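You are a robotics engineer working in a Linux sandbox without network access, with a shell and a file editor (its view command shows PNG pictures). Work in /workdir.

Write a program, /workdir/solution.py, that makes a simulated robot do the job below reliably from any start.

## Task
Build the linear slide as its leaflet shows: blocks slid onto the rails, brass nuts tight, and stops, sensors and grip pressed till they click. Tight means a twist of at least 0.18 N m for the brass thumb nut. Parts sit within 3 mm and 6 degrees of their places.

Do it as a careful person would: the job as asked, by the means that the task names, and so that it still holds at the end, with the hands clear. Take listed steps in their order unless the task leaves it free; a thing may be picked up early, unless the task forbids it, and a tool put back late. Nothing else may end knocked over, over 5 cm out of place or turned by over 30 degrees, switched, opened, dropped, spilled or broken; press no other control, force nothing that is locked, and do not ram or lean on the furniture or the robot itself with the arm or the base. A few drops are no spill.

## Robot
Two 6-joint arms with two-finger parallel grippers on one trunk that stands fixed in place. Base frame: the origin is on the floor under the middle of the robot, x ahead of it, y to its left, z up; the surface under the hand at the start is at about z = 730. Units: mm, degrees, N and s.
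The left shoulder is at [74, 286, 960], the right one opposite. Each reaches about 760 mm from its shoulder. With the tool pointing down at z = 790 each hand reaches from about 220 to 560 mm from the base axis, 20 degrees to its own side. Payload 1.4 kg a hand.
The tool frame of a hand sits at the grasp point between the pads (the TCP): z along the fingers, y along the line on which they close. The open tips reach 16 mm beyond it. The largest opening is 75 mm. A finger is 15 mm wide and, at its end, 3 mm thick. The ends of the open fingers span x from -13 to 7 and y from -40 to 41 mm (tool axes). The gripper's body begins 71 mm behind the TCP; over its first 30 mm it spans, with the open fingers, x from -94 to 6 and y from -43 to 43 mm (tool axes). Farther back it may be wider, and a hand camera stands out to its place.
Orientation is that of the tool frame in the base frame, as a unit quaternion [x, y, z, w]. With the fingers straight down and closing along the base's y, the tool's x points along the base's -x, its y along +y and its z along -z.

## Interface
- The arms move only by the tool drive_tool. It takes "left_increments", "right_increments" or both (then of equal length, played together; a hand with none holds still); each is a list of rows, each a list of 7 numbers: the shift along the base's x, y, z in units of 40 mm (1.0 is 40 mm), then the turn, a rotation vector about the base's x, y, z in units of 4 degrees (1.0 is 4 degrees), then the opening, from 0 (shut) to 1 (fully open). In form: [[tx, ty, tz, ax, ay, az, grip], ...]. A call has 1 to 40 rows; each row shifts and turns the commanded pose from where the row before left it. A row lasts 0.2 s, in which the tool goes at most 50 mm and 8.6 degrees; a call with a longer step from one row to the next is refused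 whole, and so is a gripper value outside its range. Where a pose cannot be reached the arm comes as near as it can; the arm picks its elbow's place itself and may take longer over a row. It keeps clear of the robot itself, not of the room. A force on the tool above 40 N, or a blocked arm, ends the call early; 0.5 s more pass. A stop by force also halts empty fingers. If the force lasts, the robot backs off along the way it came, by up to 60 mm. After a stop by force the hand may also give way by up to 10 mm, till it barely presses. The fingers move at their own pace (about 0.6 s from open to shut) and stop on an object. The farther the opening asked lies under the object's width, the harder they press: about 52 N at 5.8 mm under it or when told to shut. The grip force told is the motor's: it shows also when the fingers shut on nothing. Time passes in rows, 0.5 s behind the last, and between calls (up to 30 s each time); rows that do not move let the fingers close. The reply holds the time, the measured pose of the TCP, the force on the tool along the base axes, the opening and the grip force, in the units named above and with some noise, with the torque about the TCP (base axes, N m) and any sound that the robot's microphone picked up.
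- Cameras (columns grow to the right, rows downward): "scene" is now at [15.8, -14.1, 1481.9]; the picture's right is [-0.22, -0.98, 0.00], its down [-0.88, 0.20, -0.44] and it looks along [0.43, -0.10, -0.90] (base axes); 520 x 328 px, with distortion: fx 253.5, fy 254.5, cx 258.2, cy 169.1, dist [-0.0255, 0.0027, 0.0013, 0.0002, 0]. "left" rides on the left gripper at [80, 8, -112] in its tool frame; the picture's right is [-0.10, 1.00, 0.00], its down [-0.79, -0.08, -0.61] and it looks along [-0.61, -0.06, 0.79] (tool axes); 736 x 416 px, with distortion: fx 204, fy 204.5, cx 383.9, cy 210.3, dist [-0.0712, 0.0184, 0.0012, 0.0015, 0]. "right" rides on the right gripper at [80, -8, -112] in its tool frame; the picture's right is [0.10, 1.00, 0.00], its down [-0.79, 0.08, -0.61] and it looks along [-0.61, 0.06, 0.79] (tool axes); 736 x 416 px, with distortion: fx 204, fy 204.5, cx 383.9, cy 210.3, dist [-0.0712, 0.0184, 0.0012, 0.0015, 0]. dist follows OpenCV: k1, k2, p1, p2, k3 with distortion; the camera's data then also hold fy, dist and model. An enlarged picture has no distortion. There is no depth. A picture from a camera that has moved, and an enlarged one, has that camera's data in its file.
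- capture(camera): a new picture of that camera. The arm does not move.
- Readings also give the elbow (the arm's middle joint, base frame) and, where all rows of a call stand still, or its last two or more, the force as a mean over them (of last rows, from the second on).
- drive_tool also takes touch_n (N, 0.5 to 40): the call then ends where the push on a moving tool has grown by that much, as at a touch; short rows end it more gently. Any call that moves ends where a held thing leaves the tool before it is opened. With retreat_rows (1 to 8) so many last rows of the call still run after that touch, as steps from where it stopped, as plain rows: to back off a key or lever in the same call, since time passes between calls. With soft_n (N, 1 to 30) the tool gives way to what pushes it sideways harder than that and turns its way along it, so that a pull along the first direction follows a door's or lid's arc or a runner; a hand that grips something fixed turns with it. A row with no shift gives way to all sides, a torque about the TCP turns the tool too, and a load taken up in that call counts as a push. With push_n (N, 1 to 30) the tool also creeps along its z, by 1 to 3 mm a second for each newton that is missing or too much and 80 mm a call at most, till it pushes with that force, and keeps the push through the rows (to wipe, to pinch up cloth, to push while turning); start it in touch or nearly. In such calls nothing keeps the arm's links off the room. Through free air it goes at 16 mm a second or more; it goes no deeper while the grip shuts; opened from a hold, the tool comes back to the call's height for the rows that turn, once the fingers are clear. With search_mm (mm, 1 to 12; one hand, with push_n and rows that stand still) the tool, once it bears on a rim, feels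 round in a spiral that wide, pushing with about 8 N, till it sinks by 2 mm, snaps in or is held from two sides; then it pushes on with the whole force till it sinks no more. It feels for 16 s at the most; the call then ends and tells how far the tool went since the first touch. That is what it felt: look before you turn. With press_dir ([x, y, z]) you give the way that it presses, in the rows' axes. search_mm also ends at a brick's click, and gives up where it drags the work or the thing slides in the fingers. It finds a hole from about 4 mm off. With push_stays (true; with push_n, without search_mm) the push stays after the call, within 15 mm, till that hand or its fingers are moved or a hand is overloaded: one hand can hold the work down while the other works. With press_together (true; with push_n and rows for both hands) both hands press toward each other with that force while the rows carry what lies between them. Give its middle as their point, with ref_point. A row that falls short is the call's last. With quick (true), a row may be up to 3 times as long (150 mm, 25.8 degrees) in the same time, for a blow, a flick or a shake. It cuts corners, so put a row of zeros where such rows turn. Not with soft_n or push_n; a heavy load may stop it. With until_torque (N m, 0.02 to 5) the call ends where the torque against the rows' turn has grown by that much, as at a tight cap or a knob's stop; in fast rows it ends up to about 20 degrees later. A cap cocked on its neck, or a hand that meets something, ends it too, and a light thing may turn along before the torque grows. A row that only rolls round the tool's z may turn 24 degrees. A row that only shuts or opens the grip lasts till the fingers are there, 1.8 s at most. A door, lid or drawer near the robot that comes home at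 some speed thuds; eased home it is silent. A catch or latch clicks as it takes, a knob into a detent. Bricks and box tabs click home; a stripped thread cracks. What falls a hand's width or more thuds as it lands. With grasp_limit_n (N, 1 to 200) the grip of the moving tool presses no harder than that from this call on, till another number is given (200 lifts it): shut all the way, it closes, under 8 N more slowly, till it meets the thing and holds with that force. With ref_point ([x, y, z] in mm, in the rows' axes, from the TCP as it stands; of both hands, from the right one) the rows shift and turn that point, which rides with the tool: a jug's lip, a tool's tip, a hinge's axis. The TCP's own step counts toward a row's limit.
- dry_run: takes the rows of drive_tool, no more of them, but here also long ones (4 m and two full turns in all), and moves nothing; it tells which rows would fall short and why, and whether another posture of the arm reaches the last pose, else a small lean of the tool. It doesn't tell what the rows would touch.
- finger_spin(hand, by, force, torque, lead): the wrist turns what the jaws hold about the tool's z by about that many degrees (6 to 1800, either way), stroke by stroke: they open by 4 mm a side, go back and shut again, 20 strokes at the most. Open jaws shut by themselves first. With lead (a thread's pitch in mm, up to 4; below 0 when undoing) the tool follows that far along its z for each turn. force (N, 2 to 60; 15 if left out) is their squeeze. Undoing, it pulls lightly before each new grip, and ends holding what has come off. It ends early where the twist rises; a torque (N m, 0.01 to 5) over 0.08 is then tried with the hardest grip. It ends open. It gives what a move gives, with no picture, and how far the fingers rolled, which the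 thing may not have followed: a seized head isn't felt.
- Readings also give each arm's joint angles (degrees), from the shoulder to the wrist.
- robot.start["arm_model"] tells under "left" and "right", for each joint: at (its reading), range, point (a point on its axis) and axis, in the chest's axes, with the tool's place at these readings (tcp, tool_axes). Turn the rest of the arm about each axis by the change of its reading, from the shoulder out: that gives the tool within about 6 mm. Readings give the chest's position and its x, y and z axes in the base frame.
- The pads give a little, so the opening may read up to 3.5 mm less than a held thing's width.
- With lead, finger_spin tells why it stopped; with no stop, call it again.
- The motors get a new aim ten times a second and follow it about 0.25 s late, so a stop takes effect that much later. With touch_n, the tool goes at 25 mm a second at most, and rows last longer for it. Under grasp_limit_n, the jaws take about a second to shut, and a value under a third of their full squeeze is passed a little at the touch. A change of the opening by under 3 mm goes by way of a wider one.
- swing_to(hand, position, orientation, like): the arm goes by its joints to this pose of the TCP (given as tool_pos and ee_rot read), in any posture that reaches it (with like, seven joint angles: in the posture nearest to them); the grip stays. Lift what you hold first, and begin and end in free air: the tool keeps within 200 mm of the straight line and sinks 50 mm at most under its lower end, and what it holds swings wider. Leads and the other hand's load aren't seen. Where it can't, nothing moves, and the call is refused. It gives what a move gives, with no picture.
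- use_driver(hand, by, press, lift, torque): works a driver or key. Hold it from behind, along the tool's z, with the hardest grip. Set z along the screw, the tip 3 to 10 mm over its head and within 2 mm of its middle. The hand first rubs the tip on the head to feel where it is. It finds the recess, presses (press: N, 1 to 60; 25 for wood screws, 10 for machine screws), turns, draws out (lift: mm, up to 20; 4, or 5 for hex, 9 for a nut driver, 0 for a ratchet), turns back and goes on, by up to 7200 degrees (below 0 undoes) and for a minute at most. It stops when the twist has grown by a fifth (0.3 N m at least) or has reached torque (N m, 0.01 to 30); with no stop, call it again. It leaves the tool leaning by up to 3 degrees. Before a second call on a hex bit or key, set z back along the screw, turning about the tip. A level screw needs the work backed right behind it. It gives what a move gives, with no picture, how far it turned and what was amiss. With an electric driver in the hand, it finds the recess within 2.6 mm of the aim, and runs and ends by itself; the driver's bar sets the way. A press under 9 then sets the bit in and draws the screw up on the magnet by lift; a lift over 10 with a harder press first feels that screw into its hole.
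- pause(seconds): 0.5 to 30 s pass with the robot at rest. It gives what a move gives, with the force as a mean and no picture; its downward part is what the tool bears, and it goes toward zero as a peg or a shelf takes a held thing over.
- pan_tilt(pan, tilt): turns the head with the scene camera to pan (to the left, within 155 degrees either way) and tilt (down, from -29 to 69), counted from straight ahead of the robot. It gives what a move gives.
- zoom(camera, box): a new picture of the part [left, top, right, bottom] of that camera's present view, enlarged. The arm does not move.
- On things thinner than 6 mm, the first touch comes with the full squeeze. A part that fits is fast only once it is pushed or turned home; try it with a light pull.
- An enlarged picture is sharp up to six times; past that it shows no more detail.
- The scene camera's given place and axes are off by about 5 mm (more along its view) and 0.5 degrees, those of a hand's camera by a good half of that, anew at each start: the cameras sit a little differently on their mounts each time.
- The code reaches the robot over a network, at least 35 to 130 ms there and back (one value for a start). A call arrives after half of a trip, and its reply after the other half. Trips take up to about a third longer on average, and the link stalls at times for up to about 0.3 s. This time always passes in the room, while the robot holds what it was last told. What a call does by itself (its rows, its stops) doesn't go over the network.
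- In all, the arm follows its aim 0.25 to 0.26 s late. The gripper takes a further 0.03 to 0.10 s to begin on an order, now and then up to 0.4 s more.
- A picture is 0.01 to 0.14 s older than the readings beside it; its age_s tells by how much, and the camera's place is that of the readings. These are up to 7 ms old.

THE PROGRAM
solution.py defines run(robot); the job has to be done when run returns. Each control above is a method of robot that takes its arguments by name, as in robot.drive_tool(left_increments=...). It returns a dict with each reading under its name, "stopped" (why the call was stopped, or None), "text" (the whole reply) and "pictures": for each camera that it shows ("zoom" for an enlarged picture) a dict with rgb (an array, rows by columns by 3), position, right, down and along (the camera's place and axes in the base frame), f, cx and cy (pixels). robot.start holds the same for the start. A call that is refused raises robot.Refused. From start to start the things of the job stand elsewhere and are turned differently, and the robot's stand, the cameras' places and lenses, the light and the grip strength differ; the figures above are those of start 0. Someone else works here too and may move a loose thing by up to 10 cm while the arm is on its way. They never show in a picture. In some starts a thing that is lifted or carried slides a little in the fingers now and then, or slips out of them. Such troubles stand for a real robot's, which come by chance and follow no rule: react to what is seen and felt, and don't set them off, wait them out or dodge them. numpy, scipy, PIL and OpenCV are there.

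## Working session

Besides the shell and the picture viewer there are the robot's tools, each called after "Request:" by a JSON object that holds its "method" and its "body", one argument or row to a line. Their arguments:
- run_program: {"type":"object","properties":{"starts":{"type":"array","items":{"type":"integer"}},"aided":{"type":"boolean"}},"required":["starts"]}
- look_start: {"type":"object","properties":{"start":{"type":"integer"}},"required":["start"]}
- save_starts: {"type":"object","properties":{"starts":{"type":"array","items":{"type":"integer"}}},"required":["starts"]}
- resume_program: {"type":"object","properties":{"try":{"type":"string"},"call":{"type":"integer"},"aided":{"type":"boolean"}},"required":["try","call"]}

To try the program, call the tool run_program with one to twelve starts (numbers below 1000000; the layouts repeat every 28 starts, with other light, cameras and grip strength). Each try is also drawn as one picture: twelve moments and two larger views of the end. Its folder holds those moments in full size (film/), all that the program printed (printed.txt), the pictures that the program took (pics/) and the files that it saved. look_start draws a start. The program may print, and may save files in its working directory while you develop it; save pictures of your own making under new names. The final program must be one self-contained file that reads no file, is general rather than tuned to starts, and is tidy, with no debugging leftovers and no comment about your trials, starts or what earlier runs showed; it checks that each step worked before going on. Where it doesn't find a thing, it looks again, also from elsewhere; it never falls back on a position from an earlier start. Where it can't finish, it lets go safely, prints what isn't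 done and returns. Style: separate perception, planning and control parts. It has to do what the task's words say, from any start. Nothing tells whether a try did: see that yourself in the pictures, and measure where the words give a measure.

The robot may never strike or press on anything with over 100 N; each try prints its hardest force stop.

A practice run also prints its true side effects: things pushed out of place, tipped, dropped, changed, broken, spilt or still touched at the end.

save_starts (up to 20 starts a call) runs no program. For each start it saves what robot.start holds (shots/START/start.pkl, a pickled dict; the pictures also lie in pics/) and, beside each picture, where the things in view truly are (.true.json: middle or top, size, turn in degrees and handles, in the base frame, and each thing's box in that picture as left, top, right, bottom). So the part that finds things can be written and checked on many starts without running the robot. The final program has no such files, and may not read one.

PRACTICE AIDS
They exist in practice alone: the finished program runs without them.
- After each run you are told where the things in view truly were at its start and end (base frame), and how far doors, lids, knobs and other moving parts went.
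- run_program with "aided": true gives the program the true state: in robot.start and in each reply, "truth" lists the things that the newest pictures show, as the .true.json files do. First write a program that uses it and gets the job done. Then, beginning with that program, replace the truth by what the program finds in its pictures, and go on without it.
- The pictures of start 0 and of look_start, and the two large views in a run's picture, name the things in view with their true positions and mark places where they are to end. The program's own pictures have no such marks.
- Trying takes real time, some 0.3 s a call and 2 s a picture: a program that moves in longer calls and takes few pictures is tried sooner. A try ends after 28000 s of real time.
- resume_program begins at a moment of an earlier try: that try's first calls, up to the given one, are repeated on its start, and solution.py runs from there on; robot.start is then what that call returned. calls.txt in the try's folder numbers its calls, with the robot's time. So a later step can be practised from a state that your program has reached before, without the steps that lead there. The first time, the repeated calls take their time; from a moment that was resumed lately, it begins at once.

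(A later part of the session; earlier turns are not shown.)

```bash
cd /workdir && cat src/p8_skills.py; ./N 030_start10 | cut -c1-400 | head -50
```

```text
# ---------------------------------------------------------------------------------------------------
# Control: handling parts
# ---------------------------------------------------------------------------------------------------

NUT_OPENING = 36.0


class Hands:
    """The skills of the two arms. One arm works at a time while the other is parked."""

    def __init__(self, robot, world, eyes, ears):
        self.world, self.eyes, self.ears = world, eyes, ears
        self.arms = [Arm(robot, hand, ears) for hand in HANDS]
        self.planner, self.working = Planner(world, self.arms), self.arms[0]

    def park(self, arm):
        goal = pose((200, arm.side * 550, 1000), tool_rotation(arm.side * 30 * DEG))
        if apart(arm.pose, goal) > 60:
            arm.follow(self.planner.route(arm, goal, arm.width), pace=45, free=False)

    def travel(self, arm, goal, opening=None):
        if arm is not self.working:
            self.park(self.working)
            self.working = arm
            arm.aim_anew()
        if opening is not None and arm.trunk_gaps(goal[None], arm.width)[0] < 40:
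            arm.set_fingers(opening)
        arm.follow(self.planner.route(arm, goal, opening or 0), pace=28 if arm.held else 42, opening=opening)
        arm.aim_anew()

    def lift_off(self, arm, part):
        arm.glide(raised(arm.pose, max(part.top + 12 - apply(arm.pose, TIP)[2], 12)), free=False)

    def pick(self, leg):
        arm, part = leg.arm, leg.part
        part.pose = leg.start
        opening = self.planner.opening(arm, part.pose @ leg.grasp, leg.hold.width, part)
        rise = part.top - apply(part.pose @ leg.grasp, TIP)[2] + 6
        self.travel(arm, raised(part.pose @ leg.grasp, rise + 24), opening)
        for height, across, level in ((rise, 1.8, 4), (0, 1.0, 1.5)):
            if not self.eyes.spot(arm, part) or apart(part.pose, leg.start) > 12:
                raise Lost(part, "is not where it was seen")
            arm.settle(raised(part.pose @ leg.grasp, height), across, level)
        if self.eyes.spot(arm, part):
            arm.settle(part.pose @ leg.grasp, 1.0, 1.8)
        arm.set_fingers(0)
        note(" closed", arm.width, leg.hold.width)  # dev
        if not max(leg.hold.width - (20 if leg.hold.rough else 5), 1.5) < arm.width < leg.hold.width + 2.5:
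            arm.set_fingers(opening)
            self.lift_off(arm, part)
            raise Lost(part, "was not caught between the fingers")
        planned = inv(leg.grasp)
        offset = twist_between(pose(PINCH), inv(arm.pose) @ part.pose @ leg.grasp @ pose(PINCH))
        arm.held, arm.in_hand = part, motion_about(PINCH, offset * (1, 0, 1, 0, 1, 0)) @ planned
        arm.taken_from = part.pose
        if part.kind is BLOCK and any(part.distance(apply(rail.pose, rail.shape.corners)).min() < 0
                                      for rail in self.world.fitted(RAIL)):
            x = self.world.along(part)
            arm.glide(shifted(arm.pose, self.world.bed.pose[:3, 0] * (math.copysign(ENTRY_X + 6, x) - x)), free=False)
        arm.glide(raised(arm.pose, 28), free=False)

    def let_go(self, arm):
        part, arm.held = arm.held, None
        arm.set_fingers(self.planner.opening(arm, arm.pose, arm.width + 1, part))
        self.lift_off(arm, part)

    def offer(self, arm, mouth, bearings, fine=True):
        """Holds the part just over the pose that mouth() gives, so that it will sink right onto it."""
        part = arm.held

        def over(height):
            way = arm.sinking_way(arm.in_hand[:3, 3])
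            return shifted(mouth(), way * height / way[2]) @ inv(arm.in_hand)

        def look():
            view = self.eyes.look(arm, mouth()[:3, 3], 90 + part.kind.size * 0.6)
            if not (bearings(arm, view) & self.eyes.see_held(arm, view)):
                view = self.eyes.look(arm)
                bearings(arm, view)
                self.eyes.see_held(arm, view)

        high = raised(mouth() @ inv(arm.in_hand), 20)
        if apart(arm.pose, high) < 25 and norm(twist_between(arm.pose, high)[3:]) < 20 * DEG:
            arm.glide(high, free=False)
        else:
            self.travel(arm, high)
        look()
        arm.glide(over(6))
        if not fine:
            return
        look()
        reach, looked = part.kind.size * 0.3 * bool(part.kind.folds), 0
        for attempt in range(18):
            at = arm.in_hand[:3, 3]
            way, miss = arm.sinking_way(at), twist_between(part.pose, mouth())
            height, across = -miss[2], norm(miss[:3] - way * miss[2] / way[2])
            note(" offer", miss[:3], miss[3:] / DEG, "across %.2f" % across)  # dev
            if across > 6 or norm(miss[3:5]) * max(part.kind.size, 80) > 4.5:
                arm.glide(over(8), free=False)
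            elif not 1.5 < height < 9:
                arm.trim(arm.shoulder_step(height - 4.5))
            elif across + abs(miss[5]) * reach > 0.45 + reach / 200 + attempt / 25:
                arm.trim(arm.wrist_step(miss, at, way, reach > 0))
            elif attempt > looked + 2:
                looked = attempt + 1
                look()
            else:
                break

    def set_down(self, arm, at, fine=False):
        """Puts the held part down on the level ground under a pose."""
        part = arm.held
        at = raised(at, self.world.ground(at[:3, 3]) - apply(at, part.shape.corners)[:, 2].min())
        self.offer(arm, lambda: at, self.eyes.see_slide, fine)
        arm.dip(part.pose[2, 3] - at[2, 3] + 2)
        note(" down", twist_between(at, part.pose)[:3])  # dev
        self.let_go(arm)
        part.pose = settled(part, self.world)

    def insert(self, arm, seat, depth, bearings):
        """Lowers the held part by depth onto its pins or into its hole; seat() gives the pose in which it ends."""
        part, allowance = arm.held, np.zeros(3)

        def left():
            return part.pose[2, 3] - seat()[2, 3]

        def look():
            view = self.eyes.look(arm, part.pose[:3, 3], 90 + part.kind.size * 0.6)
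            bearings(arm, view)
            self.eyes.see_held(arm, view)
            return twist_between(seat(), part.pose)

        for _ in range(5):
            self.offer(arm, lambda: shifted(seat(), depth * UP + allowance), bearings)
            self.ears.await_click()
            arm.dip(left() - depth + 5)
            if left() > depth - 1.5:
                arm.dip(8)
            if left() > depth - 1.5:
                # The part stands on the rim, which tells its distance along the line of sight.
                landing, sight = look()[:3], (part.pose - arm.pose @ arm.mount)[:3, 3]
                landing -= sight * np.clip(landing[2] - depth, 0, 0.7) / sight[2]
                allowance[:2] = np.clip(allowance[:2] - 0.6 * np.clip(landing[:2], -2, 2), -1.5, 1.5)
                note(" landed", landing, allowance)  # dev
            for aside in ((0, 0), (0, 0), (-1.6, 0), (0, 1.3), (0, -1.3), (1.6, 0)):
                if left() < depth - 1.5:
                    break
                note(" rub", twist_between(raised(seat(), depth), part.pose)[:3] @ rot_z(heading_of(arm.pose)), aside)  # dev
                miss = twist_between(part.pose, shifted(seat(), rot_z(heading_of(arm.pose))[:, :2] @ aside))
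                arm.trim(arm.wrist_step(miss, arm.in_hand[:3, 3], UP, bool(part.kind.folds)), loaded=True)
            if 0 < left() < depth - 1.5:
                arm.glide(raised(arm.pose, -left() - 1), pace=6.0, free=False)
            if part.kind is NUT:
                self.turn(arm, part, arm.pose, 0, required(self.planner.stroke(part, arm), "start the nut")[2], 3)
            for wiggle in (0, 2):
                note(" sunk", twist_between(seat(), part.pose)[:3], wiggle)  # dev
                if self.ears.clicked or not 2 < left() < depth - 1.5:
                    break
                arm.press(6, wiggle * DEG)
            miss = look()
            note(" in", miss[:3], miss[3:] / DEG)  # dev
            if self.ears.clicked or (miss[2] < max(depth - 5, depth / 2) and norm(miss[:2]) < 4.5 and tilt_of(part.pose) < 0.15):
                return
            arm.glide(raised(arm.pose, depth - miss[2] + 10), free=False)
        raise Trouble(f"the {part.kind.name} does not go in")

    def click(self, arm):
        """Presses harder and harder until a click is heard."""
        for force in (10, 15, 20):
            if not self.ears.clicked:
                arm.press(force)
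                note(" pressed", force, self.ears.clicked, apply(arm.pose, PINCH))  # dev

    def press_home(self, part, height):
        """Presses with the shut fingertips on a part that stands too high; tells whether it clicked."""
        top = np.r_[part.middle[:2], part.top + height]
        arm, tool = required(self.planner.toucher(top + 3 * UP, part), f"press on the {part.kind.name}")
        self.travel(arm, raised(tool, 18), 0)
        self.eyes.see_slide(arm, self.eyes.look(arm, top, 140))
        arm.settle(tool, 1.5, 2.5)
        self.ears.await_click()
        arm.dip(apply(arm.pose, TIP)[2] - top[2] + 1)
        self.click(arm)
        self.lift_off(arm, part)
        return self.ears.clicked

    def push(self, part, shift, opening, depths, see, fine=False):
        """Pushes a part along with the fingertips; see(arm) looks where it is."""
        arm, tool = required(self.planner.pusher(part, shift, opening, depths), f"push the {part.kind.name}")
        behind, goal, way = inv(part.pose) @ tool, part.middle + shift, unit(shift)
        self.travel(arm, raised(tool, part.top + 15 - apply(tool, TIP)[2]), opening)
        for height, across, level in ((max(depths) + 3, 2, 4), (0, 1.5, 1.5)):
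            if not (see(arm) or part.fitted):
                raise Lost(part, "is not where it was seen")
            arm.settle(raised(part.pose @ behind, height), across, level)

        def gap():
            """How far the fingers are from the part along the way; below 0 if they would be in it."""
            steps = np.arange(-100, 40, 0.5)
            level = raised(arm.pose, (part.pose @ behind - arm.pose)[2] @ (*TIP, 1))
            touch = part.gaps(np.array([shifted(level, way * step) for step in steps]), gripper_balls(round(arm.width)))
            return steps[np.argmax(touch < max(touch.min(), 0) + 0.01)]

        arm.shove(part.pose @ behind, way * (max(gap(), 0) + (goal - part.middle) @ way))
        part.pose = shifted(part.pose, -way * min(gap(), 0))
        note(" pushed", goal - part.middle, "tip z", apply(arm.pose, TIP)[2] - part.pose[2, 3])  # dev
        for _ in range(12 if fine else 0):
            by = (goal - part.middle) @ way if see(arm) else 0
            if not 0.5 < by < 20:
                break
            by, before = by * 0.85, apply(arm.pose, TIP)
            arm.trim(arm.wrist_step(np.r_[way * by, 0, 0, 0], TIP, UP, False), loaded=True)
            part.pose = shifted(part.pose, way * max((apply(arm.pose, TIP) - before) @ way, 0))
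        arm.glide(shifted(arm.pose, 6 * UP - 6 * way), free=False)
        self.lift_off(arm, part)
        if not (see(arm) or part.fitted):
            raise Lost(part, "did not go where it was pushed")

    def walk_carriage(self):
        """Takes the carriage by its post and rocks it to the middle. Pushed straight, it would stick and then dart."""
        world, eyes = self.world, self.eyes
        handle, along = world.with_rider(world.fitted(TABLE)[0])[-1], world.bed.pose[:3, 0]
        hold = handle.kind.holds[0]
        arm, tool = required(self.planner.toucher(apply(handle.pose, hold.centre), handle, hold.width + 8),
                             "take the carriage")
        grasp = inv(handle.pose) @ tool
        self.travel(arm, raised(tool, 35), hold.width + 10)
        for height, across, level in ((18, 2, 4), (0, 1.0, 2)):
            offs = eyes.nuts_off(arm)
            arm.settle(raised(handle.pose @ grasp, height), across, level)
        arm.set_fingers(0)
        force = 1.5
        for _ in range(50):
            left, worst = -(offs.max() + offs.min()) / 2, np.abs(offs).max()
            arm.rock(along * math.copysign(force, left), np.mean(offs[1] - offs[0]) / (2 * RAIL_Y))
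            offs = eyes.nuts_off(arm)
            before, left = left, -(offs.max() + offs.min()) / 2
            note(" jog", force, before - left, left, apply(arm.pose, TIP)[2] - handle.pose[2, 3])  # dev
            if (abs(left) < 0.4 and not 1 < np.abs(offs).max() < worst - 0.1) or force > 7:
                break
            slow = abs(before) - abs(left) < min(abs(left) / 2, 0.6 if force < 3.2 else 0.25)
            force = 1.0 if before * left < 0.2 else force + 0.5 * slow
        arm.set_fingers(hold.width + 10)
        self.lift_off(arm, handle)

    def centre_carriage(self, allowed):
        for limit in (allowed, 2.5, 2.8, 3.2):
            if np.abs(self.eyes.nuts_off(self.working)).max() < limit:
                return
            self.walk_carriage()
        raise Trouble("could not bring the carriage to the middle")

    def turn(self, arm, nut, tool, start, end, force=0.0):
        """Swings the tool round a nut between two clockwise angles from a pose, while it presses down."""
        arc = [turned(tool, -UP * angle, nut.middle) for angle in np.linspace(start, end, 25)[1:]]
        arm.follow([arm.calibration.joints(T) for T in arc], 18, free=False, force=-UP * force)

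    def reach_for(self, nut):
        """Brings a hand over a nut; gives the arm, its grasp at the start of a stroke, and the stroke's angle."""
        arm, tool, sweep = required(self.planner.stroke(nut), "turn the nut")
        note("strokes", arm.hand, -math.asin(tool[2, 0]) / DEG, heading_of(tool) / DEG, sweep / DEG)  # dev
        self.travel(arm, raised(tool, 22), NUT_OPENING)
        return arm, inv(nut.pose) @ tool, sweep

    def run_down(self, nut):
        """Turns a nut down to the table with a light grip."""
        arm, grasp, sweep = self.reach_for(nut)
        left = self.eyes.turn_left(arm, nut)
        while left > 45 * DEG:
            count = math.ceil(left / sweep)
            angle = left / count
            for _ in range(min(max(count - 2, 2), 5, count)):
                arm.settle(nut.pose @ grasp, 2.5, 2.5)
                arm.set_fingers(0, grasp_limit_n=15)
                self.turn(arm, nut, nut.pose @ grasp, 0, angle, 0.5)
                nut.pose = raised(nut.pose, -PITCH * angle / (2 * math.pi))
                arm.set_fingers(NUT_OPENING, grasp_limit_n=200)
                self.turn(arm, nut, nut.pose @ grasp, angle, 0)
            before, left = left, self.eyes.turn_left(arm, nut)
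            if left > before - angle / 2:
                break
        self.lift_off(arm, nut)
        required(left < 2 * math.pi, "run the nut down")

    def tighten(self, nut):
        """Turns a nut on in small steps with a firm grip until it is tight."""
        arm, grasp, sweep = self.reach_for(nut)
        most = 0.0
        for _ in range(math.ceil(500 * DEG / sweep)):
            self.eyes.turn_left(arm, nut)
            arm.settle(nut.pose @ grasp, 1.2, 1.8)
            arm.set_fingers(0, grasp_limit_n=200)
            angle, twist = 0.0, most
            while angle < sweep - 6 * DEG and most < TWIST_AIM and (most < TWIST_LEAST or twist > most - 0.04):
                step = (12 if twist < 0.14 else 5) * DEG
                self.turn(arm, nut, nut.pose @ grasp, angle, angle + step)
                angle, twist = angle + step, arm.twist() * (arm.width > 22)
                most = max(most, twist)
                note(" turned %.0f twist %.2f" % (angle / DEG, twist), arm.width, apply(arm.pose, PINCH) - nut.pose[:3, 3], arm.robot.last[arm.hand + "_grip_force"])  # dev
            arm.set_fingers(NUT_OPENING)
            if most > TWIST_LEAST:
                break
            self.turn(arm, nut, nut.pose @ grasp, angle, 0)
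        self.lift_off(arm, nut)
        required(most > TWIST_LEAST, "tighten the nut")

    def stand_clear(self):
        """After a trouble: lifts the hands from the work, and puts down what they hold."""
        for arm in self.arms:
            if arm.held is None and arm.opening < arm.width - 1.5:
                arm.set_fingers(arm.width + 7, grasp_limit_n=200)
            if apply(arm.pose, TIP)[2] < MAT_Z + 110:
                ahead = 30 if arm.trunk_gaps(arm.pose[None], arm.width)[0] < 20 else 0
                with contextlib.suppress(Stopped):
                    arm.glide(shifted(arm.pose, (ahead, 0, 40)), pace=20, free=False)
            if arm.held is not None:
                self.set_down(arm, self.planner.resting_place(arm))

611 nut
643 S l 10/180: g5.92 g3.78 g1.73 g1.03 g0.86
719 nut
743 S l 10/195: g5.27 g2.85 g0.89 g0.08
811 nut
843 S l 10/195: g5.54
854 S r 10/180: g5.48 g3.30 g0.97 g0.22 g0.21
934 nut
951 nut
976 nut
1006 S r 10/195: g-2.82
1010 S l 5/180: g0.91 12:.39
1021 S r 10/195: g-0.29 12:.02 24:.09 36:.16 41:.18 46:.26 51:.36 56:.43
1041 S r 10/180: g0.15 12:.33 17:.44
1053 S r 5/195: g-4.15 12:0.00 24:0.05 36:0.04 48:.00 60:0.01 72:0.04 84:.01 96:.02 108:.01 120:0.00 132:.05 144:.04 156:0.01 168:.00 180:0.00 192:.01 g-4.35 12:.02 24:0.00 36:0.01 48:0.04 60:0.01 72:.05 84:0.01 96:.03 108:.04 120:.02 132:.02 144:.00 156:.05 168:0.02 180:0.02 192:0.01 g-4.38 12:0.03 24:0.06 36:0.02 48:0.03 60:.00 72:0.04 84:0.02 96:0.01 108:0.01 120:.05 132:.04 144:.00 156:.03 168
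1120 S l 5/165: g-5.89 12:.02 24:0.05 36:0.00 48:.06 60:.02 72:.02 84:.01 96:.01 108:0.00 120:0.02 132:0.03 144:0.02 156:0.02 168:.04 g-5.62 12:.02 24:0.00 36:.05 48:.02 60:.00 72:.00 84:.03 96:.05 108:0.03 120:.00 132:0.01 144:0.00 156:0.03 168:0.02 g-5.48 12:.04 24:.04 36:.05 48:.01 60:.01 72:0.01 84:.04 96:0.01 108:.03 120:0.01 132:.09 144:0.06 156:0.04 168:0.05 g-5.56 12:.02 24:0.00 36:.05 48:
1215 S r 5/165: g-4.40 12:0.00 24:0.04 36:0.00 48:0.00 60:0.00 72:.02 84:.01 96:.02 108:.00 120:.01 132:.00 144:0.01 156:.03 168:0.01 g-4.65 12:.01 24:.03 36:.01 48:0.01 60:.00 72:0.02 84:0.01 96:0.02 108:.00 120:.01 132:.03 144:0.01 156:0.07 168:0.01 g-4.58 12:0.01 24:0.01 36:0.01 48:.03 60:0.03 72:.02 84:0.00 96:0.01 108:.01 120:0.01 132:.02 144:0.00 156:0.01 168:0.01 g-5.00 12:0.00 24:.01 36:.0
1301 S r 5/135: g-4.26 12:.01 24:.04 36:0.01 48:.02 60:.01 72:.03 84:0.00 96:0.02 108:.01 120:.01 132:.04 g-4.87 12:0.05 24:0.03 36:.00 48:0.02 60:.00 72:0.01 84:0.04 96:.04 108:0.01 120:.01 132:.04 g-4.47 12:0.00 24:.00 36:.02 48:.02 60:0.05 72:0.01 84:.01 96:.01 108:.01 120:0.02 132:0.03 g-4.44 12:.01 24:.03 36:0.01 48:.02 60:0.00 72:.04 84:.04 96:.09 108:.00 120:0.02 132:0.01
1373 S l 5/135: g-4.65 12:0.01 24:.01 36:.03 48:.01 60:.00 72:0.01 84:0.04 96:0.04 108:0.00 120:0.02 132:0.03 g-5.38 12:.04 24:0.00 36:.02 48:.02 60:.04 72:.01 84:.01 96:.01 108:0.04 120:0.07 132:0.02 g-5.20 12:.02 24:.02 36:.01 48:.01 60:.03 72:0.02 84:0.00 96:0.02 108:0.05 120:0.07 132:0.06 g-5.25 12:0.00 24:0.00 36:0.04 48:0.00 60:0.00 72:0.01 84:0.04 96:0.06 108:0.06 120:0.08 132:0.02
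1447 S l 5/105: g-5.47 12:.01 24:.03 36:0.02 48:0.04 60:0.01 72:0.02 84:0.04 96:0.05 108:0.04 g-5.51 12:.03 24:.01 36:.00 48:0.01 60:0.04 72:.02 84:.00 96:0.07 108:0.03 g-5.33 12:.01 24:.00 36:0.03 48:.02 60:0.02 72:0.05 84:0.08 96:0.05 108:0.06 g-5.16 12:0.03 24:.03 36:.01 48:0.03 60:0.02 72:0.04 84:0.01 96:0.04 108:0.06 g-5.28 12:0.02 24:0.02 36:0.01 48:0.03 60:.01 72:0.03 84:0.03 96:0.05 108:0.
1526 S r 5/105: g-4.74 12:0.00 24:.00 36:0.00 48:0.00 60:.01 72:0.04 84:.04 96:0.02 108:.04 g-5.31 12:0.00 24:.03 36:0.01 48:0.01 60:.01 72:.03 84:.01 96:.01 108:.00 g-5.42 12:.01 24:.01 36:.00 48:.01 60:.02 72:.06 84:0.01 96:.02 108:.05 g-5.05 12:.06 24:.04 36:.03 48:.04 60:.03 72:.09 84:.05 96:.05 108:.01 g-5.17 12:.10 24:.03 36:.04 48:.05 60:.04 72:.04 84:.04 96:.02 108:.03
1604 S l 5/90: g-5.11 12:.07 24:.03 36:0.02 48:0.03 60:0.00 72:0.04 84:.01 g-5.29 12:.04 24:.03 36:.01 48:0.05 60:0.02 72:0.08 84:.03 g-5.18 12:.04 24:0.01 36:.02 48:0.05 60:.00 72:.03 84:0.04 g-4.97 12:.05 24:.01 36:0.00 48:.04 60:0.04 72:.01 84:.00 g-5.30 12:.01 24:.02 36:.00 48:.03 60:0.04 72:.02 84:.02 g-5.35 12:.03 24:0.03 36:0.02 48:0.08 60:0.01 72:0.04 84:.00
1689 S r 5/75: g-5.44 12:.04 24:0.01 36:.02 48:0.03 60:0.01 72:0.02 g-5.47 12:.04 24:.01 36:0.02 48:0.01 60:0.01 72:0.02 g-5.70 12:.05 24:.02 36:.09 48:.06 60:.05 72:.04 g-5.39 12:.03 24:.03 36:.06 48:.04 60:0.02 72:.01 g-5.71 12:.07 24:.07 36:.05 48:.08 60:.03 72:.02 g-5.53 12:.07 24:.08 36:.05 48:.13 60:.05 72:.02 g-5.49 12:.11 24:.00 36:.01 48:.05 60:.03 72:.06
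1778 S l 5/210: g-5.24 12:0.00 24:0.06 36:0.03 48:0.03 60:.04 72:0.01 84:0.00 96:.01 108:.03 120:.06 132:.01 144:0.02 156:0.01 168:0.04 180:0.04 192:0.01 204:0.02 216:0.04 g-5.23 12:0.04 24:0.02 36:0.05 48:0.05 60:.01 72:0.02 84:.02 96:0.01 108:0.01 120:0.00 132:0.04 144:0.00 156:0.03 168:0.07 180:.01 192:.00 204:0.01 216:0.04 g-5.07 12:0.01 24:0.04 36:0.02 48:0.02 60:.02 72:.04 84:.03 96:.01 108:
1855 S r 5/210: g-4.78 12:0.05 24:0.02 36:0.04 48:.03 60:.00 72:.01 84:0.01 96:.01 108:.02 120:0.01 132:.01 144:0.02 156:.01 168:0.03 180:0.04 192:.02 204:0.04 216:0.04 g-4.61 12:0.03 24:0.01 36:.03 48:.04 60:.03 72:.00 84:0.00 96:.02 108:.01 120:.04 132:.01 144:.04 156:0.03 168:0.03 180:.06 192:.03 204:0.02 216:.02 g-4.73 12:0.00 24:.00 36:.02 48:0.01 60:0.05 72:.00 84:0.00 96:.02 108:.03 120:.02
1934 S r 5/195: g-4.86 12:.01 24:0.01 36:.04 48:.01 60:.00 72:.01 84:.01 96:.02 108:0.04 120:0.05 132:0.00 144:0.02 156:0.01 168:0.06 180:0.04 192:0.01 g-4.65 12:0.00 24:0.02 36:0.02 48:0.01 60:0.01 72:.00 84:0.00 96:0.02 108:0.03 120:0.00 132:0.02 144:.01 156:.01 168:0.02 180:0.01 192:.02 g-4.88 12:0.01 24:0.01 36:0.02 48:.01 60:0.02 72:.01 84:.02 96:.00 108:.01 120:0.00 132:0.04 144:.01 156:.05 
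2002 S l 5/165: g-4.77 12:.03 24:0.01 36:0.02 48:0.00 60:.02 72:.04 84:.03 96:0.01 108:.04 120:.00 132:0.06 144:.01 156:0.03 168:0.01 g-4.77 12:.03 24:.01 36:0.01 48:0.02 60:.03 72:.00 84:.04 96:.05 108:.01 120:0.04 132:0.00 144:.02 156:0.05 168:0.00 g-5.59 12:.04 24:.07 36:0.01 48:.00 60:0.00 72:.07 84:.01 96:0.01 108:.02 120:.02 132:0.03 144:0.01 156:0.01 168:0.02 g-5.66 12:0.00 24:0.02 36:.01 4
```

```bash
cd /workdir && cat src/p9_job.py
```

```text
# ---------------------------------------------------------------------------------------------------
# The job
# ---------------------------------------------------------------------------------------------------

CLICKING = (STOP, GRIP, BLUE, YELLOW)


class Site:
    """The place of a part in the bed's frame, and how far the part is lowered onto what holds it there."""

    def __init__(self, kind, x, y, z, depth):
        self.kind, self.place, self.depth = kind, np.array([x, y, z]), depth
        self.empty()

    def empty(self):
        self.part, self.filled, self.clicked, self.tight = None, False, False, False

    def pose(self, world):
        """The place as it is now: those on the carriage move with what they sit on."""
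        at = world.bed.pose @ pose(self.place)
        under = world.fitted({TABLE: BLOCK, NUT: BLOCK, GRIP: TABLE}.get(self.kind, BED))
        if self.kind is NUT:
            under = [min(under, key=lambda block: apart(block.pose, at))]
        if under:
            at[:2, 3] = np.mean([part.middle[:2] for part in under], 0)
        return at

    def in_line(self, world, block, reach):
        """Whether a block stands, within a reach of the bed's middle, so that it can be pushed to this site."""
        at = inv(world.bed.pose) @ block.pose
        yaw, outward = wrap(yaw_of(at), math.pi), math.copysign(1, self.place[0])
        x, aside = at[0, 3] * outward, abs(at[1, 3] - outward * 28 * yaw - self.place[1])
        return -10 < x < reach and aside < (4.5 if x < NOSE_X else 2.2) and max(abs(yaw), tilt_of(at)) < 6 * DEG


class Step:
    def __init__(self, name, *sites):
        self.name, self.sites, self.kind, self.done = name, sites, sites[0].kind, False

    def give_up(self, part):
        for site in self.sites:
            if site.part is part:
                site.empty()
                self.done = False


def leaflet():
    """The steps of the leaflet in their order."""
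    table, stop = BED_TOP + RIDE + BLOCK_HEIGHT, BED_TOP + RAIL_HEIGHT - PIN_LENGTH
    return [Step("rails", *(Site(RAIL, 0, b * RAIL_Y, BED_TOP, 11) for b in SIGNS)),
            Step("blocks", *(Site(BLOCK, a * BLOCK_X, b * RAIL_Y, BED_TOP + RIDE, 0) for a, b in CORNERS)),
            Step("stops", *(Site(STOP, a * STOP_X, b * RAIL_Y, stop, PIN_LENGTH) for a, b in CORNERS)),
            Step("table", Site(TABLE, 0, 0, table, 20)),
            Step("nuts", *(Site(NUT, a * BLOCK_X, b * RAIL_Y, table + 13.6, 6.4) for a, b in CORNERS)),
            Step("grip", Site(GRIP, 0, 0, table + 23.5, 12.5)),
            Step("sensors", Site(BLUE, -50, 73, BED_TOP, 8), Site(YELLOW, 50, 73, BED_TOP, 8)),
            Step("scale bar", Site(BAR, 0, -73, BED_TOP, 11))]


class Job:
    def __init__(self, robot):
        self.robot, self.world, self.ears = robot, World(), Ears()
        self.eyes = Eyes(robot, self.world, self.ears)
        self.hands = Hands(robot, self.world, self.eyes, self.ears)
        self.steps = leaflet()
        self.sites = [site for step in self.steps for site in step.sites]

    def take_stock(self):
        """Finds the bed and the parts, and lets each hand take its bearings."""
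        world, eyes, hands = self.world, self.eyes, self.hands
        for arm in hands.arms:
            hands.park(arm)
        unsure = [arm for arm in hands.arms if not eyes.find_fingers(arm)]
        for pan, tilt in ((0, 58), (0, 48), (20, 58), (-20, 58)):
            if world.bed is None:
                eyes.survey(pan, tilt)
        required(world.bed, "find the bed")
        for arm in hands.arms:
            for x, y, z, lean in ((280, 230, 900, -15), (330, 150, 920, 0), (380, 200, 880, 15)):
                hands.travel(arm, pose((x, y * arm.side, z), tool_rotation(0, lean * DEG)))
                if arm in unsure and eyes.find_fingers(arm):
                    unsure.remove(arm)
                if eyes.orient(arm):
                    break
            else:
                raise Trouble(f"the {arm.hand} hand's camera does not find the work")
            eyes.search(arm, eyes.look(arm))
        return True

    def look_for(self, kind):
        """Looks for missing parts of a kind from the head, and then from both hands along the mat."""
        world, hands = self.world, self.hands
        for arm in hands.arms:
            hands.park(arm)
        self.eyes.survey()
        for (x, y, lean), arm in itertools.product(((280, 230, -15), (280, 40, -15), (420, 330, 20), (400, 60, 10)),
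                                                   hands.arms):
            if world.missing(kind):
                hands.travel(arm, pose((x, y * arm.side, 890), tool_rotation(0, lean * DEG)), FULL_OPENING)
                self.eyes.search(arm, self.eyes.look(arm))

    def look_again(self, part):
        """Forgets a part that is not where it should be, and looks for it."""
        arm = self.hands.working
        self.world.parts.remove(part)
        self.eyes.search(arm, self.eyes.look(arm, np.r_[part.middle[:2], MAT_Z + 10], 260))
        if self.world.missing(part.kind):
            self.look_for(part.kind)

    def bring(self, site):
        """Carries a part to its site, or on a leg of its way there."""
        world, hands, eyes = self.world, self.hands, self.eyes
        if not world.loose(site.kind):
            self.look_for(site.kind)
        parts = required(world.loose(site.kind), f"find a {site.kind.name}")
        parts = [part for part in parts if world.bed.covers(part.middle)] or parts
        goal = site.pose(world)
        if site.kind is BLOCK:
            site.part = next((part for part in parts if site.in_line(world, part, NOSE_X)), None)
            if site.part is not None:
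                return
            goal = world.bed.pose @ pose((math.copysign(ENTRY_X, site.place[0]), site.place[1], BED_TOP))
        leg = hands.planner.next_leg(parts, goal)
        if (leg is None or leg.taking > RAKE_COST) and self.free_up(parts):
            return
        if leg is None:
            self.look_for(site.kind)
            raise Trouble(f"found no way to bring the {site.kind.name} to its place")
        arm, part, turn = leg.arm, leg.part, inv(goal) @ leg.end
        note("LEG", brief(part), arm.hand, leg.role, "cost %.1f" % leg.cost, "hold", leg.hold.centre, leg.hold.axis, "head %.0f %.0f lean %.0f %.0f" % (*[heading_of(T @ leg.grasp) / DEG for T in (leg.start, leg.end)], *[-math.asin((T @ leg.grasp)[2, 0]) / DEG for T in (leg.start, leg.end)]), leg.end[:3, 3])  # dev
        hands.pick(leg)
        if leg.role == "holder":
            hole = inv(world.holder.pose) @ leg.end
            hands.insert(arm, lambda: world.holder.pose @ hole, PIN_LENGTH, eyes.see_holder)
            hands.let_go(arm)
            part.pose = world.holder.pose @ hole
        elif leg.role == "ground" or site.kind is BLOCK:
            hands.set_down(arm, leg.end, fine=leg.role == "site")
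        else:
            bearings = eyes.see_runners if site.kind in (TABLE, NUT) else eyes.see_slide
            hands.insert(arm, lambda: site.pose(world) @ turn, site.depth, bearings)
            if site.kind in CLICKING:
                hands.click(arm)
            hands.let_go(arm)
            part.pose, site.clicked = site.pose(world), site.kind in CLICKING and self.ears.clicked
        if leg.role == "site":
            site.part = part

    def free_up(self, parts):
        """Rakes one of the parts, all of which are hard to take where they lie; tells whether it could."""
        for part in sorted(parts, key=lambda part: -part.middle[0]):
            shift = self.hands.planner.rake(part)
            note("RAKE", brief(part), shift)  # dev
            if shift is not None:
                before = part.pose
                self.hands.push(part, shift, *RAKE, lambda arm: self.eyes.spot(arm, part))
                return required(apart(part.pose, before) > 6, f"rake the {part.kind.name} free")
        return False

    def slide_on(self, site):
        """Pushes a block along its rail, from the rail's end, to its place."""
        world, eyes, block = self.world, self.eyes, site.part

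        def see(arm):
            view = eyes.look(arm, block.middle, 150)
            eyes.see_runners(arm, view)
            ride = np.interp(abs(world.along(block)), (NOSE_X - 35, NOSE_X + 3), (RIDE, 0))
            block.pose = raised(block.pose, MAT_Z + BED_TOP + ride - block.pose[2, 3])
            seen = eyes.measure(arm, view, block, slack((6, 2, 0.2), (0.5, 1, 4), world.bed.pose))
            block.pose = block.pose if seen is None else seen
            note(" block", (inv(world.bed.pose) @ block.pose)[:3, 3], wrap(yaw_of(inv(world.bed.pose) @ block.pose), math.pi) / DEG)  # dev
            return seen is not None and site.in_line(world, block, ENTRY_X + 15)

        for _ in range(5):
            x = world.along(block)
            entering = abs(x) > ENTRY_X - 28
            goal = math.copysign(ENTRY_X - 44, x) if entering else site.place[0]
            if abs(goal - x) > 0.6:
                self.hands.push(block, world.bed.pose[:3, 0] * (goal - x), 0, (11 if entering else 5.5,), see, not entering)
            if abs(site.place[0] - world.along(block)) < 15:
                block.pose = world.bed.pose @ pose((world.along(block), *site.place[1:]))
                return
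            if abs(world.along(block)) > NOSE_X:
                break
        raise Lost(block, "does not run onto its rail")

    def check_seat(self, site):
        """Looks whether a part is down in its place, and presses it home if it is not or has not clicked."""
        part = site.part
        for presses_left in (2, 1, 0):
            height = self.eyes.height_of(self.hands.working, part)
            if height is None and site.clicked:
                return
            if height is None:
                raise Lost(part, "is not in its place")
            if height < (2.5 if site.clicked else 1.5 if site.kind not in CLICKING else -9 if presses_left else 0.6):
                return
            if presses_left:
                site.clicked = self.hands.press_home(part, height)
        raise Lost(part, "does not go home")

    def fasten(self, site):
        """Does what a part needs once it has been brought to its site, and checks that it sits there."""
        part = site.part
        if part.kind is BLOCK:
            self.slide_on(site)
        elif part.kind is NUT:
            part.fitted = True
            self.hands.run_down(part)
        else:
            self.check_seat(site)
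        site.filled = part.fitted = True

    def fit(self, site):
        if site.part is None:
            dump("state", self)  # dev
            note("SITE", site.kind.name, site.place)  # dev
            self.bring(site)
        if site.part is not None:
            self.fasten(site)

    def line_up(self):
        """Pushes on those blocks that stand short of their places, or were pushed back by their neighbours."""
        sites = [site for site in self.sites if site.kind is BLOCK]
        for attempt in range(8):
            site = max(sites, key=lambda site: abs(self.world.along(site.part)))
            if abs(self.world.along(site.part)) < BLOCK_X + 0.8 + attempt / 15:
                break
            self.slide_on(site)

    def tighten(self, sites):
        for site in sites:
            if not site.tight:
                self.hands.tighten(site.part)
                site.tight = True
        self.hands.centre_carriage(1.6)

    def secure(self):
        """Presses the parts that have clicked home again, if one of them was heard to pop loose."""
        sites = [site for site in self.sites if site.clicked]
        for site in reversed(sites):
            if self.ears.clicks < len(sites):
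                self.hands.press_home(site.part, 0)
                if self.eyes.height_of(self.hands.working, site.part) is None:
                    raise Lost(site.part, "has come off")
        self.ears.clicks = len(sites)

    def advance(self, step):
        """Does the next thing that a step of the leaflet needs; tells whether the step is done."""
        sites = sorted(step.sites, key=lambda site: -apply(self.world.bed.pose, site.place) @ (1, 0.01, 0))
        empty = [site for site in sites if not site.filled]
        if empty:
            if step.kind is TABLE and empty[0].part is None:
                self.line_up()
            self.fit(empty[0])
            return False
        dump("state", self)  # dev
        if step.kind is BLOCK:
            self.line_up()
        elif step.kind is NUT:
            self.tighten(sites)
        elif step.kind in (GRIP, BAR):
            self.hands.centre_carriage(2.5)
        self.secure()
        step.done = True
        return True

    def persist(self, action, patience):
        """Repeats an action until it tells that it is done, and picks up again after so many troubles."""
        lost, troubles, upset = [], 0, False
        self.hands.planner.mishaps.clear()
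        for _ in range(4 * patience):
            try:
                if upset:
                    self.hands.stand_clear()
                    upset = False
                while lost:
                    self.look_again(lost.pop())
                if action():
                    return
            except Trouble as trouble:
                note("TROUBLE", trouble)  # dev
                troubles, upset = troubles + 1, True
                if troubles > patience:
                    raise
                if troubles > 1 or not isinstance(trouble, Lost):
                    self.hands.planner.avoid(self.hands.working)
                if isinstance(trouble, Lost) and trouble.part not in lost:
                    lost.append(trouble.part)
                    for step in self.steps:
                        step.give_up(trouble.part)
        raise Trouble("made no headway")

    def build(self):
        if self.world.bed is None:  # dev
            pass  # dev
        else: self.take_stock = lambda: self.__dict__.pop("take_stock")  # dev
        self.persist(self.take_stock, 3)
        # The second round makes up for parts that have come off again.
        for step in self.steps * 2:
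            if not step.done:
                self.persist(functools.partial(self.advance, step), 6 + 2 * len(step.sites))

    def withdraw(self):
        self.hands.stand_clear()
        for arm in self.hands.arms:
            self.hands.park(arm)

    def run(self):
        for action in (self.build, self.withdraw):
            try:
                action()
            except (Trouble, self.robot.Refused) as trouble:
                print("Stopped:", trouble)
        undone = [step.name for step in self.steps if not step.done]
        print("Not done: " + ", ".join(undone) if undone else "The slide is built.")


def run(robot):
    Job(robot).run()
```

```bash
cd /workdir && ./L 030_start10 930 1012 | cut -c1-220 | head -90; ls runs/030_start10 | head; cat runs/030_start10/printed.txt | tail -5; sed -n 935,1010p runs/030_start10/calls.txt | cut -c1-150 | head -10
```

```text
933 1564 see bed 7 0.93 298 [-0.76 0.3 0.3] [-0.0 0.0 0.2] chi 2
933 1564 see table 1 0.97 270 [-0.03 0.1 -0.1] [0.0 0.0 -0.0] chi 0
933 1564 measure nut 0.94 142 [0. 0.29 0.2] [0.0 0.0 0.]
933 1564 gap 0.21
934 1566 SITE nut [28.2 -36. 51.6]
934 1566 LEG nut(186,-88,737|0,0|0.85) right ground cost 9.5 hold [0. 0. 11.5] y head 0 75 lean -30 -25 [260.26 -119.03 730.0]
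938 1574 see nut 1 0.88 230 [0.33 1.6 0.2] [0.0 -0. -0.0] chi 0
939 1576 settle [0.1 0.06 -0.05] 1
940 1576 see nut 1 0.85 230 [-0.81 0.0 0.2] [-0. 0.0 0.] chi 0
941 1577 settle [0.77 0.04 -0.5] 1
942 1577 see nut 1 0.90 230 [-0.04 -0.2 -0.2] [-0. -0. 0.] chi 0
942 1577 settle [0.81 -0.31 -0.1] 0
943 1579 closed 24.70 25.50
947 1585 see bed 7 0.94 35 [-0.05 0.6 0.1] [0.0 -0.0 0.0] chi 0
947 1585 see table 1 0.00 0 [0. 0. 0.] [0. 0. 0.] chi 0
947 1585 see block 8 0.00 0 [0. 0. 0.] [0. 0. 0.] chi 0
947 1585 held nut 0.92 156 [-0.5 0.02 -0.0] [0.0 -0.3 0.0]
949 1588 down [0.35 1.16 -0.5]
951 1591 SITE nut [28.2 -36. 51.6]
951 1591 LEG nut(260,-118,737|75,0|0.85) right site cost 0.6 hold [0. 0. 11.5] y head 60 134 lean 10 10 [364.34 2.43 781.6]
954 1594 see nut 1 0.97 196 [0.62 1.1 -0.4] [0.0 -0. 0.] chi 0
955 1596 settle [0.68 -0.6 1.25] 1
956 1596 see nut 1 0.98 191 [0.09 -0.0 -0.5] [0.0 0. -0.] chi 0
958 1599 settle [0.18 -0.4 0.07] 2
959 1599 see nut 1 0.96 187 [0.38 1.2 0.2] [0.0 -0.0 0.0] chi 0
959 1599 settle [0.67 0.18 0.1] 0
960 1600 closed 24.40 25.50
962 1603 TROUBLE the nut slipped out of the fingers
964 1605 search right []
976 1611 SITE nut [28.2 -36. 51.6]
976 1611 LEG nut(274,-85,737|0,0|0.90) right site cost 0.7 hold [0. 0. 11.5] y head 105 134 lean 10 10 [364.34 2.43 781.6]
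979 1620 see nut 1 0.79 198 [1.48 -1.1 -2.3] [-0.0 0.0 -0.0] chi 6
980 1622 settle [1.04 -0.82 -0.7] 1
981 1622 see nut 1 0.85 191 [-0.08 0.1 -2.1] [-0.0 0.0 -0.] chi 6
983 1624 settle [0.05 0.29 -1.1] 2
984 1624 see nut 1 0.92 189 [-0. 0.99 -1.5] [-0.0 0.0 0.] chi 3
986 1627 settle [0.61 0.49 0.6] 2
987 1628 closed 24.20 25.50
991 1633 see bed 7 0.94 354 [-0.55 1. 0.4] [0.0 -0.1 0.2] chi 3
991 1633 see table 1 0.96 217 [-0.05 0.4 -0.3] [0.0 0.0 -0.0] chi 2
991 1633 measure block 0.94 82 [-0.06 -0.2 0.] [-0. -0. -0.0]
991 1633 held nut 0.73 110 [0.25 -0.0 1.2] [-0.0 0.3 0.0]
993 1635 see bed 7 0.94 342 [0.05 0.2 0.1] [-0.0 -0.1 0.0] chi 2
993 1635 see table 1 0.98 208 [0. -0.05 -0.4] [0.0 0.0 -0.1] chi 3
993 1635 measure block 0.88 67 [0.07 -0.2 -0.] [0.0 0. -0.]
993 1635 held nut 0.82 105 [-0.38 -0.0 0.5] [-0.0 -0.2 0.]
993 1635 offer [-0.02 -2.88 -7.0] [-0. -0.1 0.2] across 2.16
994 1636 offer [-1.41 -2.06 -7.3] [0.2 0.3 -0.4] across 0.72
995 1637 offer [-2.6 -3.29 -7.28] [-0.0 0.6 -0.0] across 1.25
996 1639 offer [-2.83 -2.55 -7.4] [0.1 0.7 -0.1] across 0.79
997 1640 offer [-1.33 -2. -7.4] [0.22 0.4 -0.1] across 0.83
998 1641 offer [-2.33 -1.82 -7.4] [0.3 0.6 -0.0] across 0.44
999 1641 see bed 7 0.94 362 [0.76 -0.6 0.5] [-0.0 -0.1 -0.1] chi 3
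999 1641 see table 1 0.95 210 [0. 0.11 -0.2] [0.0 0.0 -0.0] chi 1
999 1641 measure block 0.91 64 [0.02 -0.3 -0.] [0.0 -0. -0.]
999 1641 held nut 0.85 105 [-0.39 0.0 0.5] [-0.0 -0.4 0.]
999 1641 offer [-1.06 -3.03 -7.0] [0.1 0.2 0.0] across 1.34
1000 1642 offer [-1.67 -2.07 -6.8] [0.3 0.4 -0.1] across 0.30
1003 1651 sunk [-0.61 -0.01 -9.3] 0
1004 1651 see bed 7 0.91 273 [-0.21 -1.2 0.1] [-0. 0.0 -0.0] chi 2
1004 1651 see table 1 0.97 217 [-0.58 0.7 -0.0] [-0.0 -0.0 0.3] chi 3
1004 1651 measure block 0.98 30 [-0.14 -0.1 0.] [0. -0. -0.0]
1004 1651 held nut 0.92 88 [-0.18 0.0 0.4] [0.0 0.3 -0.0]
1004 1651 in [-0.59 -0.1 -9.31] [1.2 1.6 -179.5]
1006 1654 strokes right 10.00 135.00 195.00
1009 1662 see bed 7 0.95 399 [0.19 0.2 0.9] [0.0 -0.1 0.0] chi 3
1009 1662 see table 1 0.95 195 [0.21 -0.5 -0.3] [0.0 0.0 -0.1] chi 2
1009 1662 measure nut 0.85 147 [0.45 -1.1 -8.4] [-0. 0.0 -0.]
1009 1662 gap -2.82
1010 1663 strokes left 5.00 45.00 180.00
1012 1670 RESYNC True [0.35 -1.04 -0.6 0.1 -0.3 -0.6]
calls.txt
film
film.png
log.txt
pics
printed.txt
solution.py
v
Stopped: could not tighten the nut
Not done: nuts, grip, sensors, scale bar
calls 2094 sim 3469 real 3474
935 1567.5 s drive_tool
936 1573.0 s drive_tool
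937 1573.8 s swing_to
938 1573.8 s zoom
939 1575.5 s drive_tool
940 1575.6 s zoom
941 1577.0 s drive_tool
942 1577.1 s zoom
943 1579.0 s drive_tool
944 1580.8 s drive_tool
```

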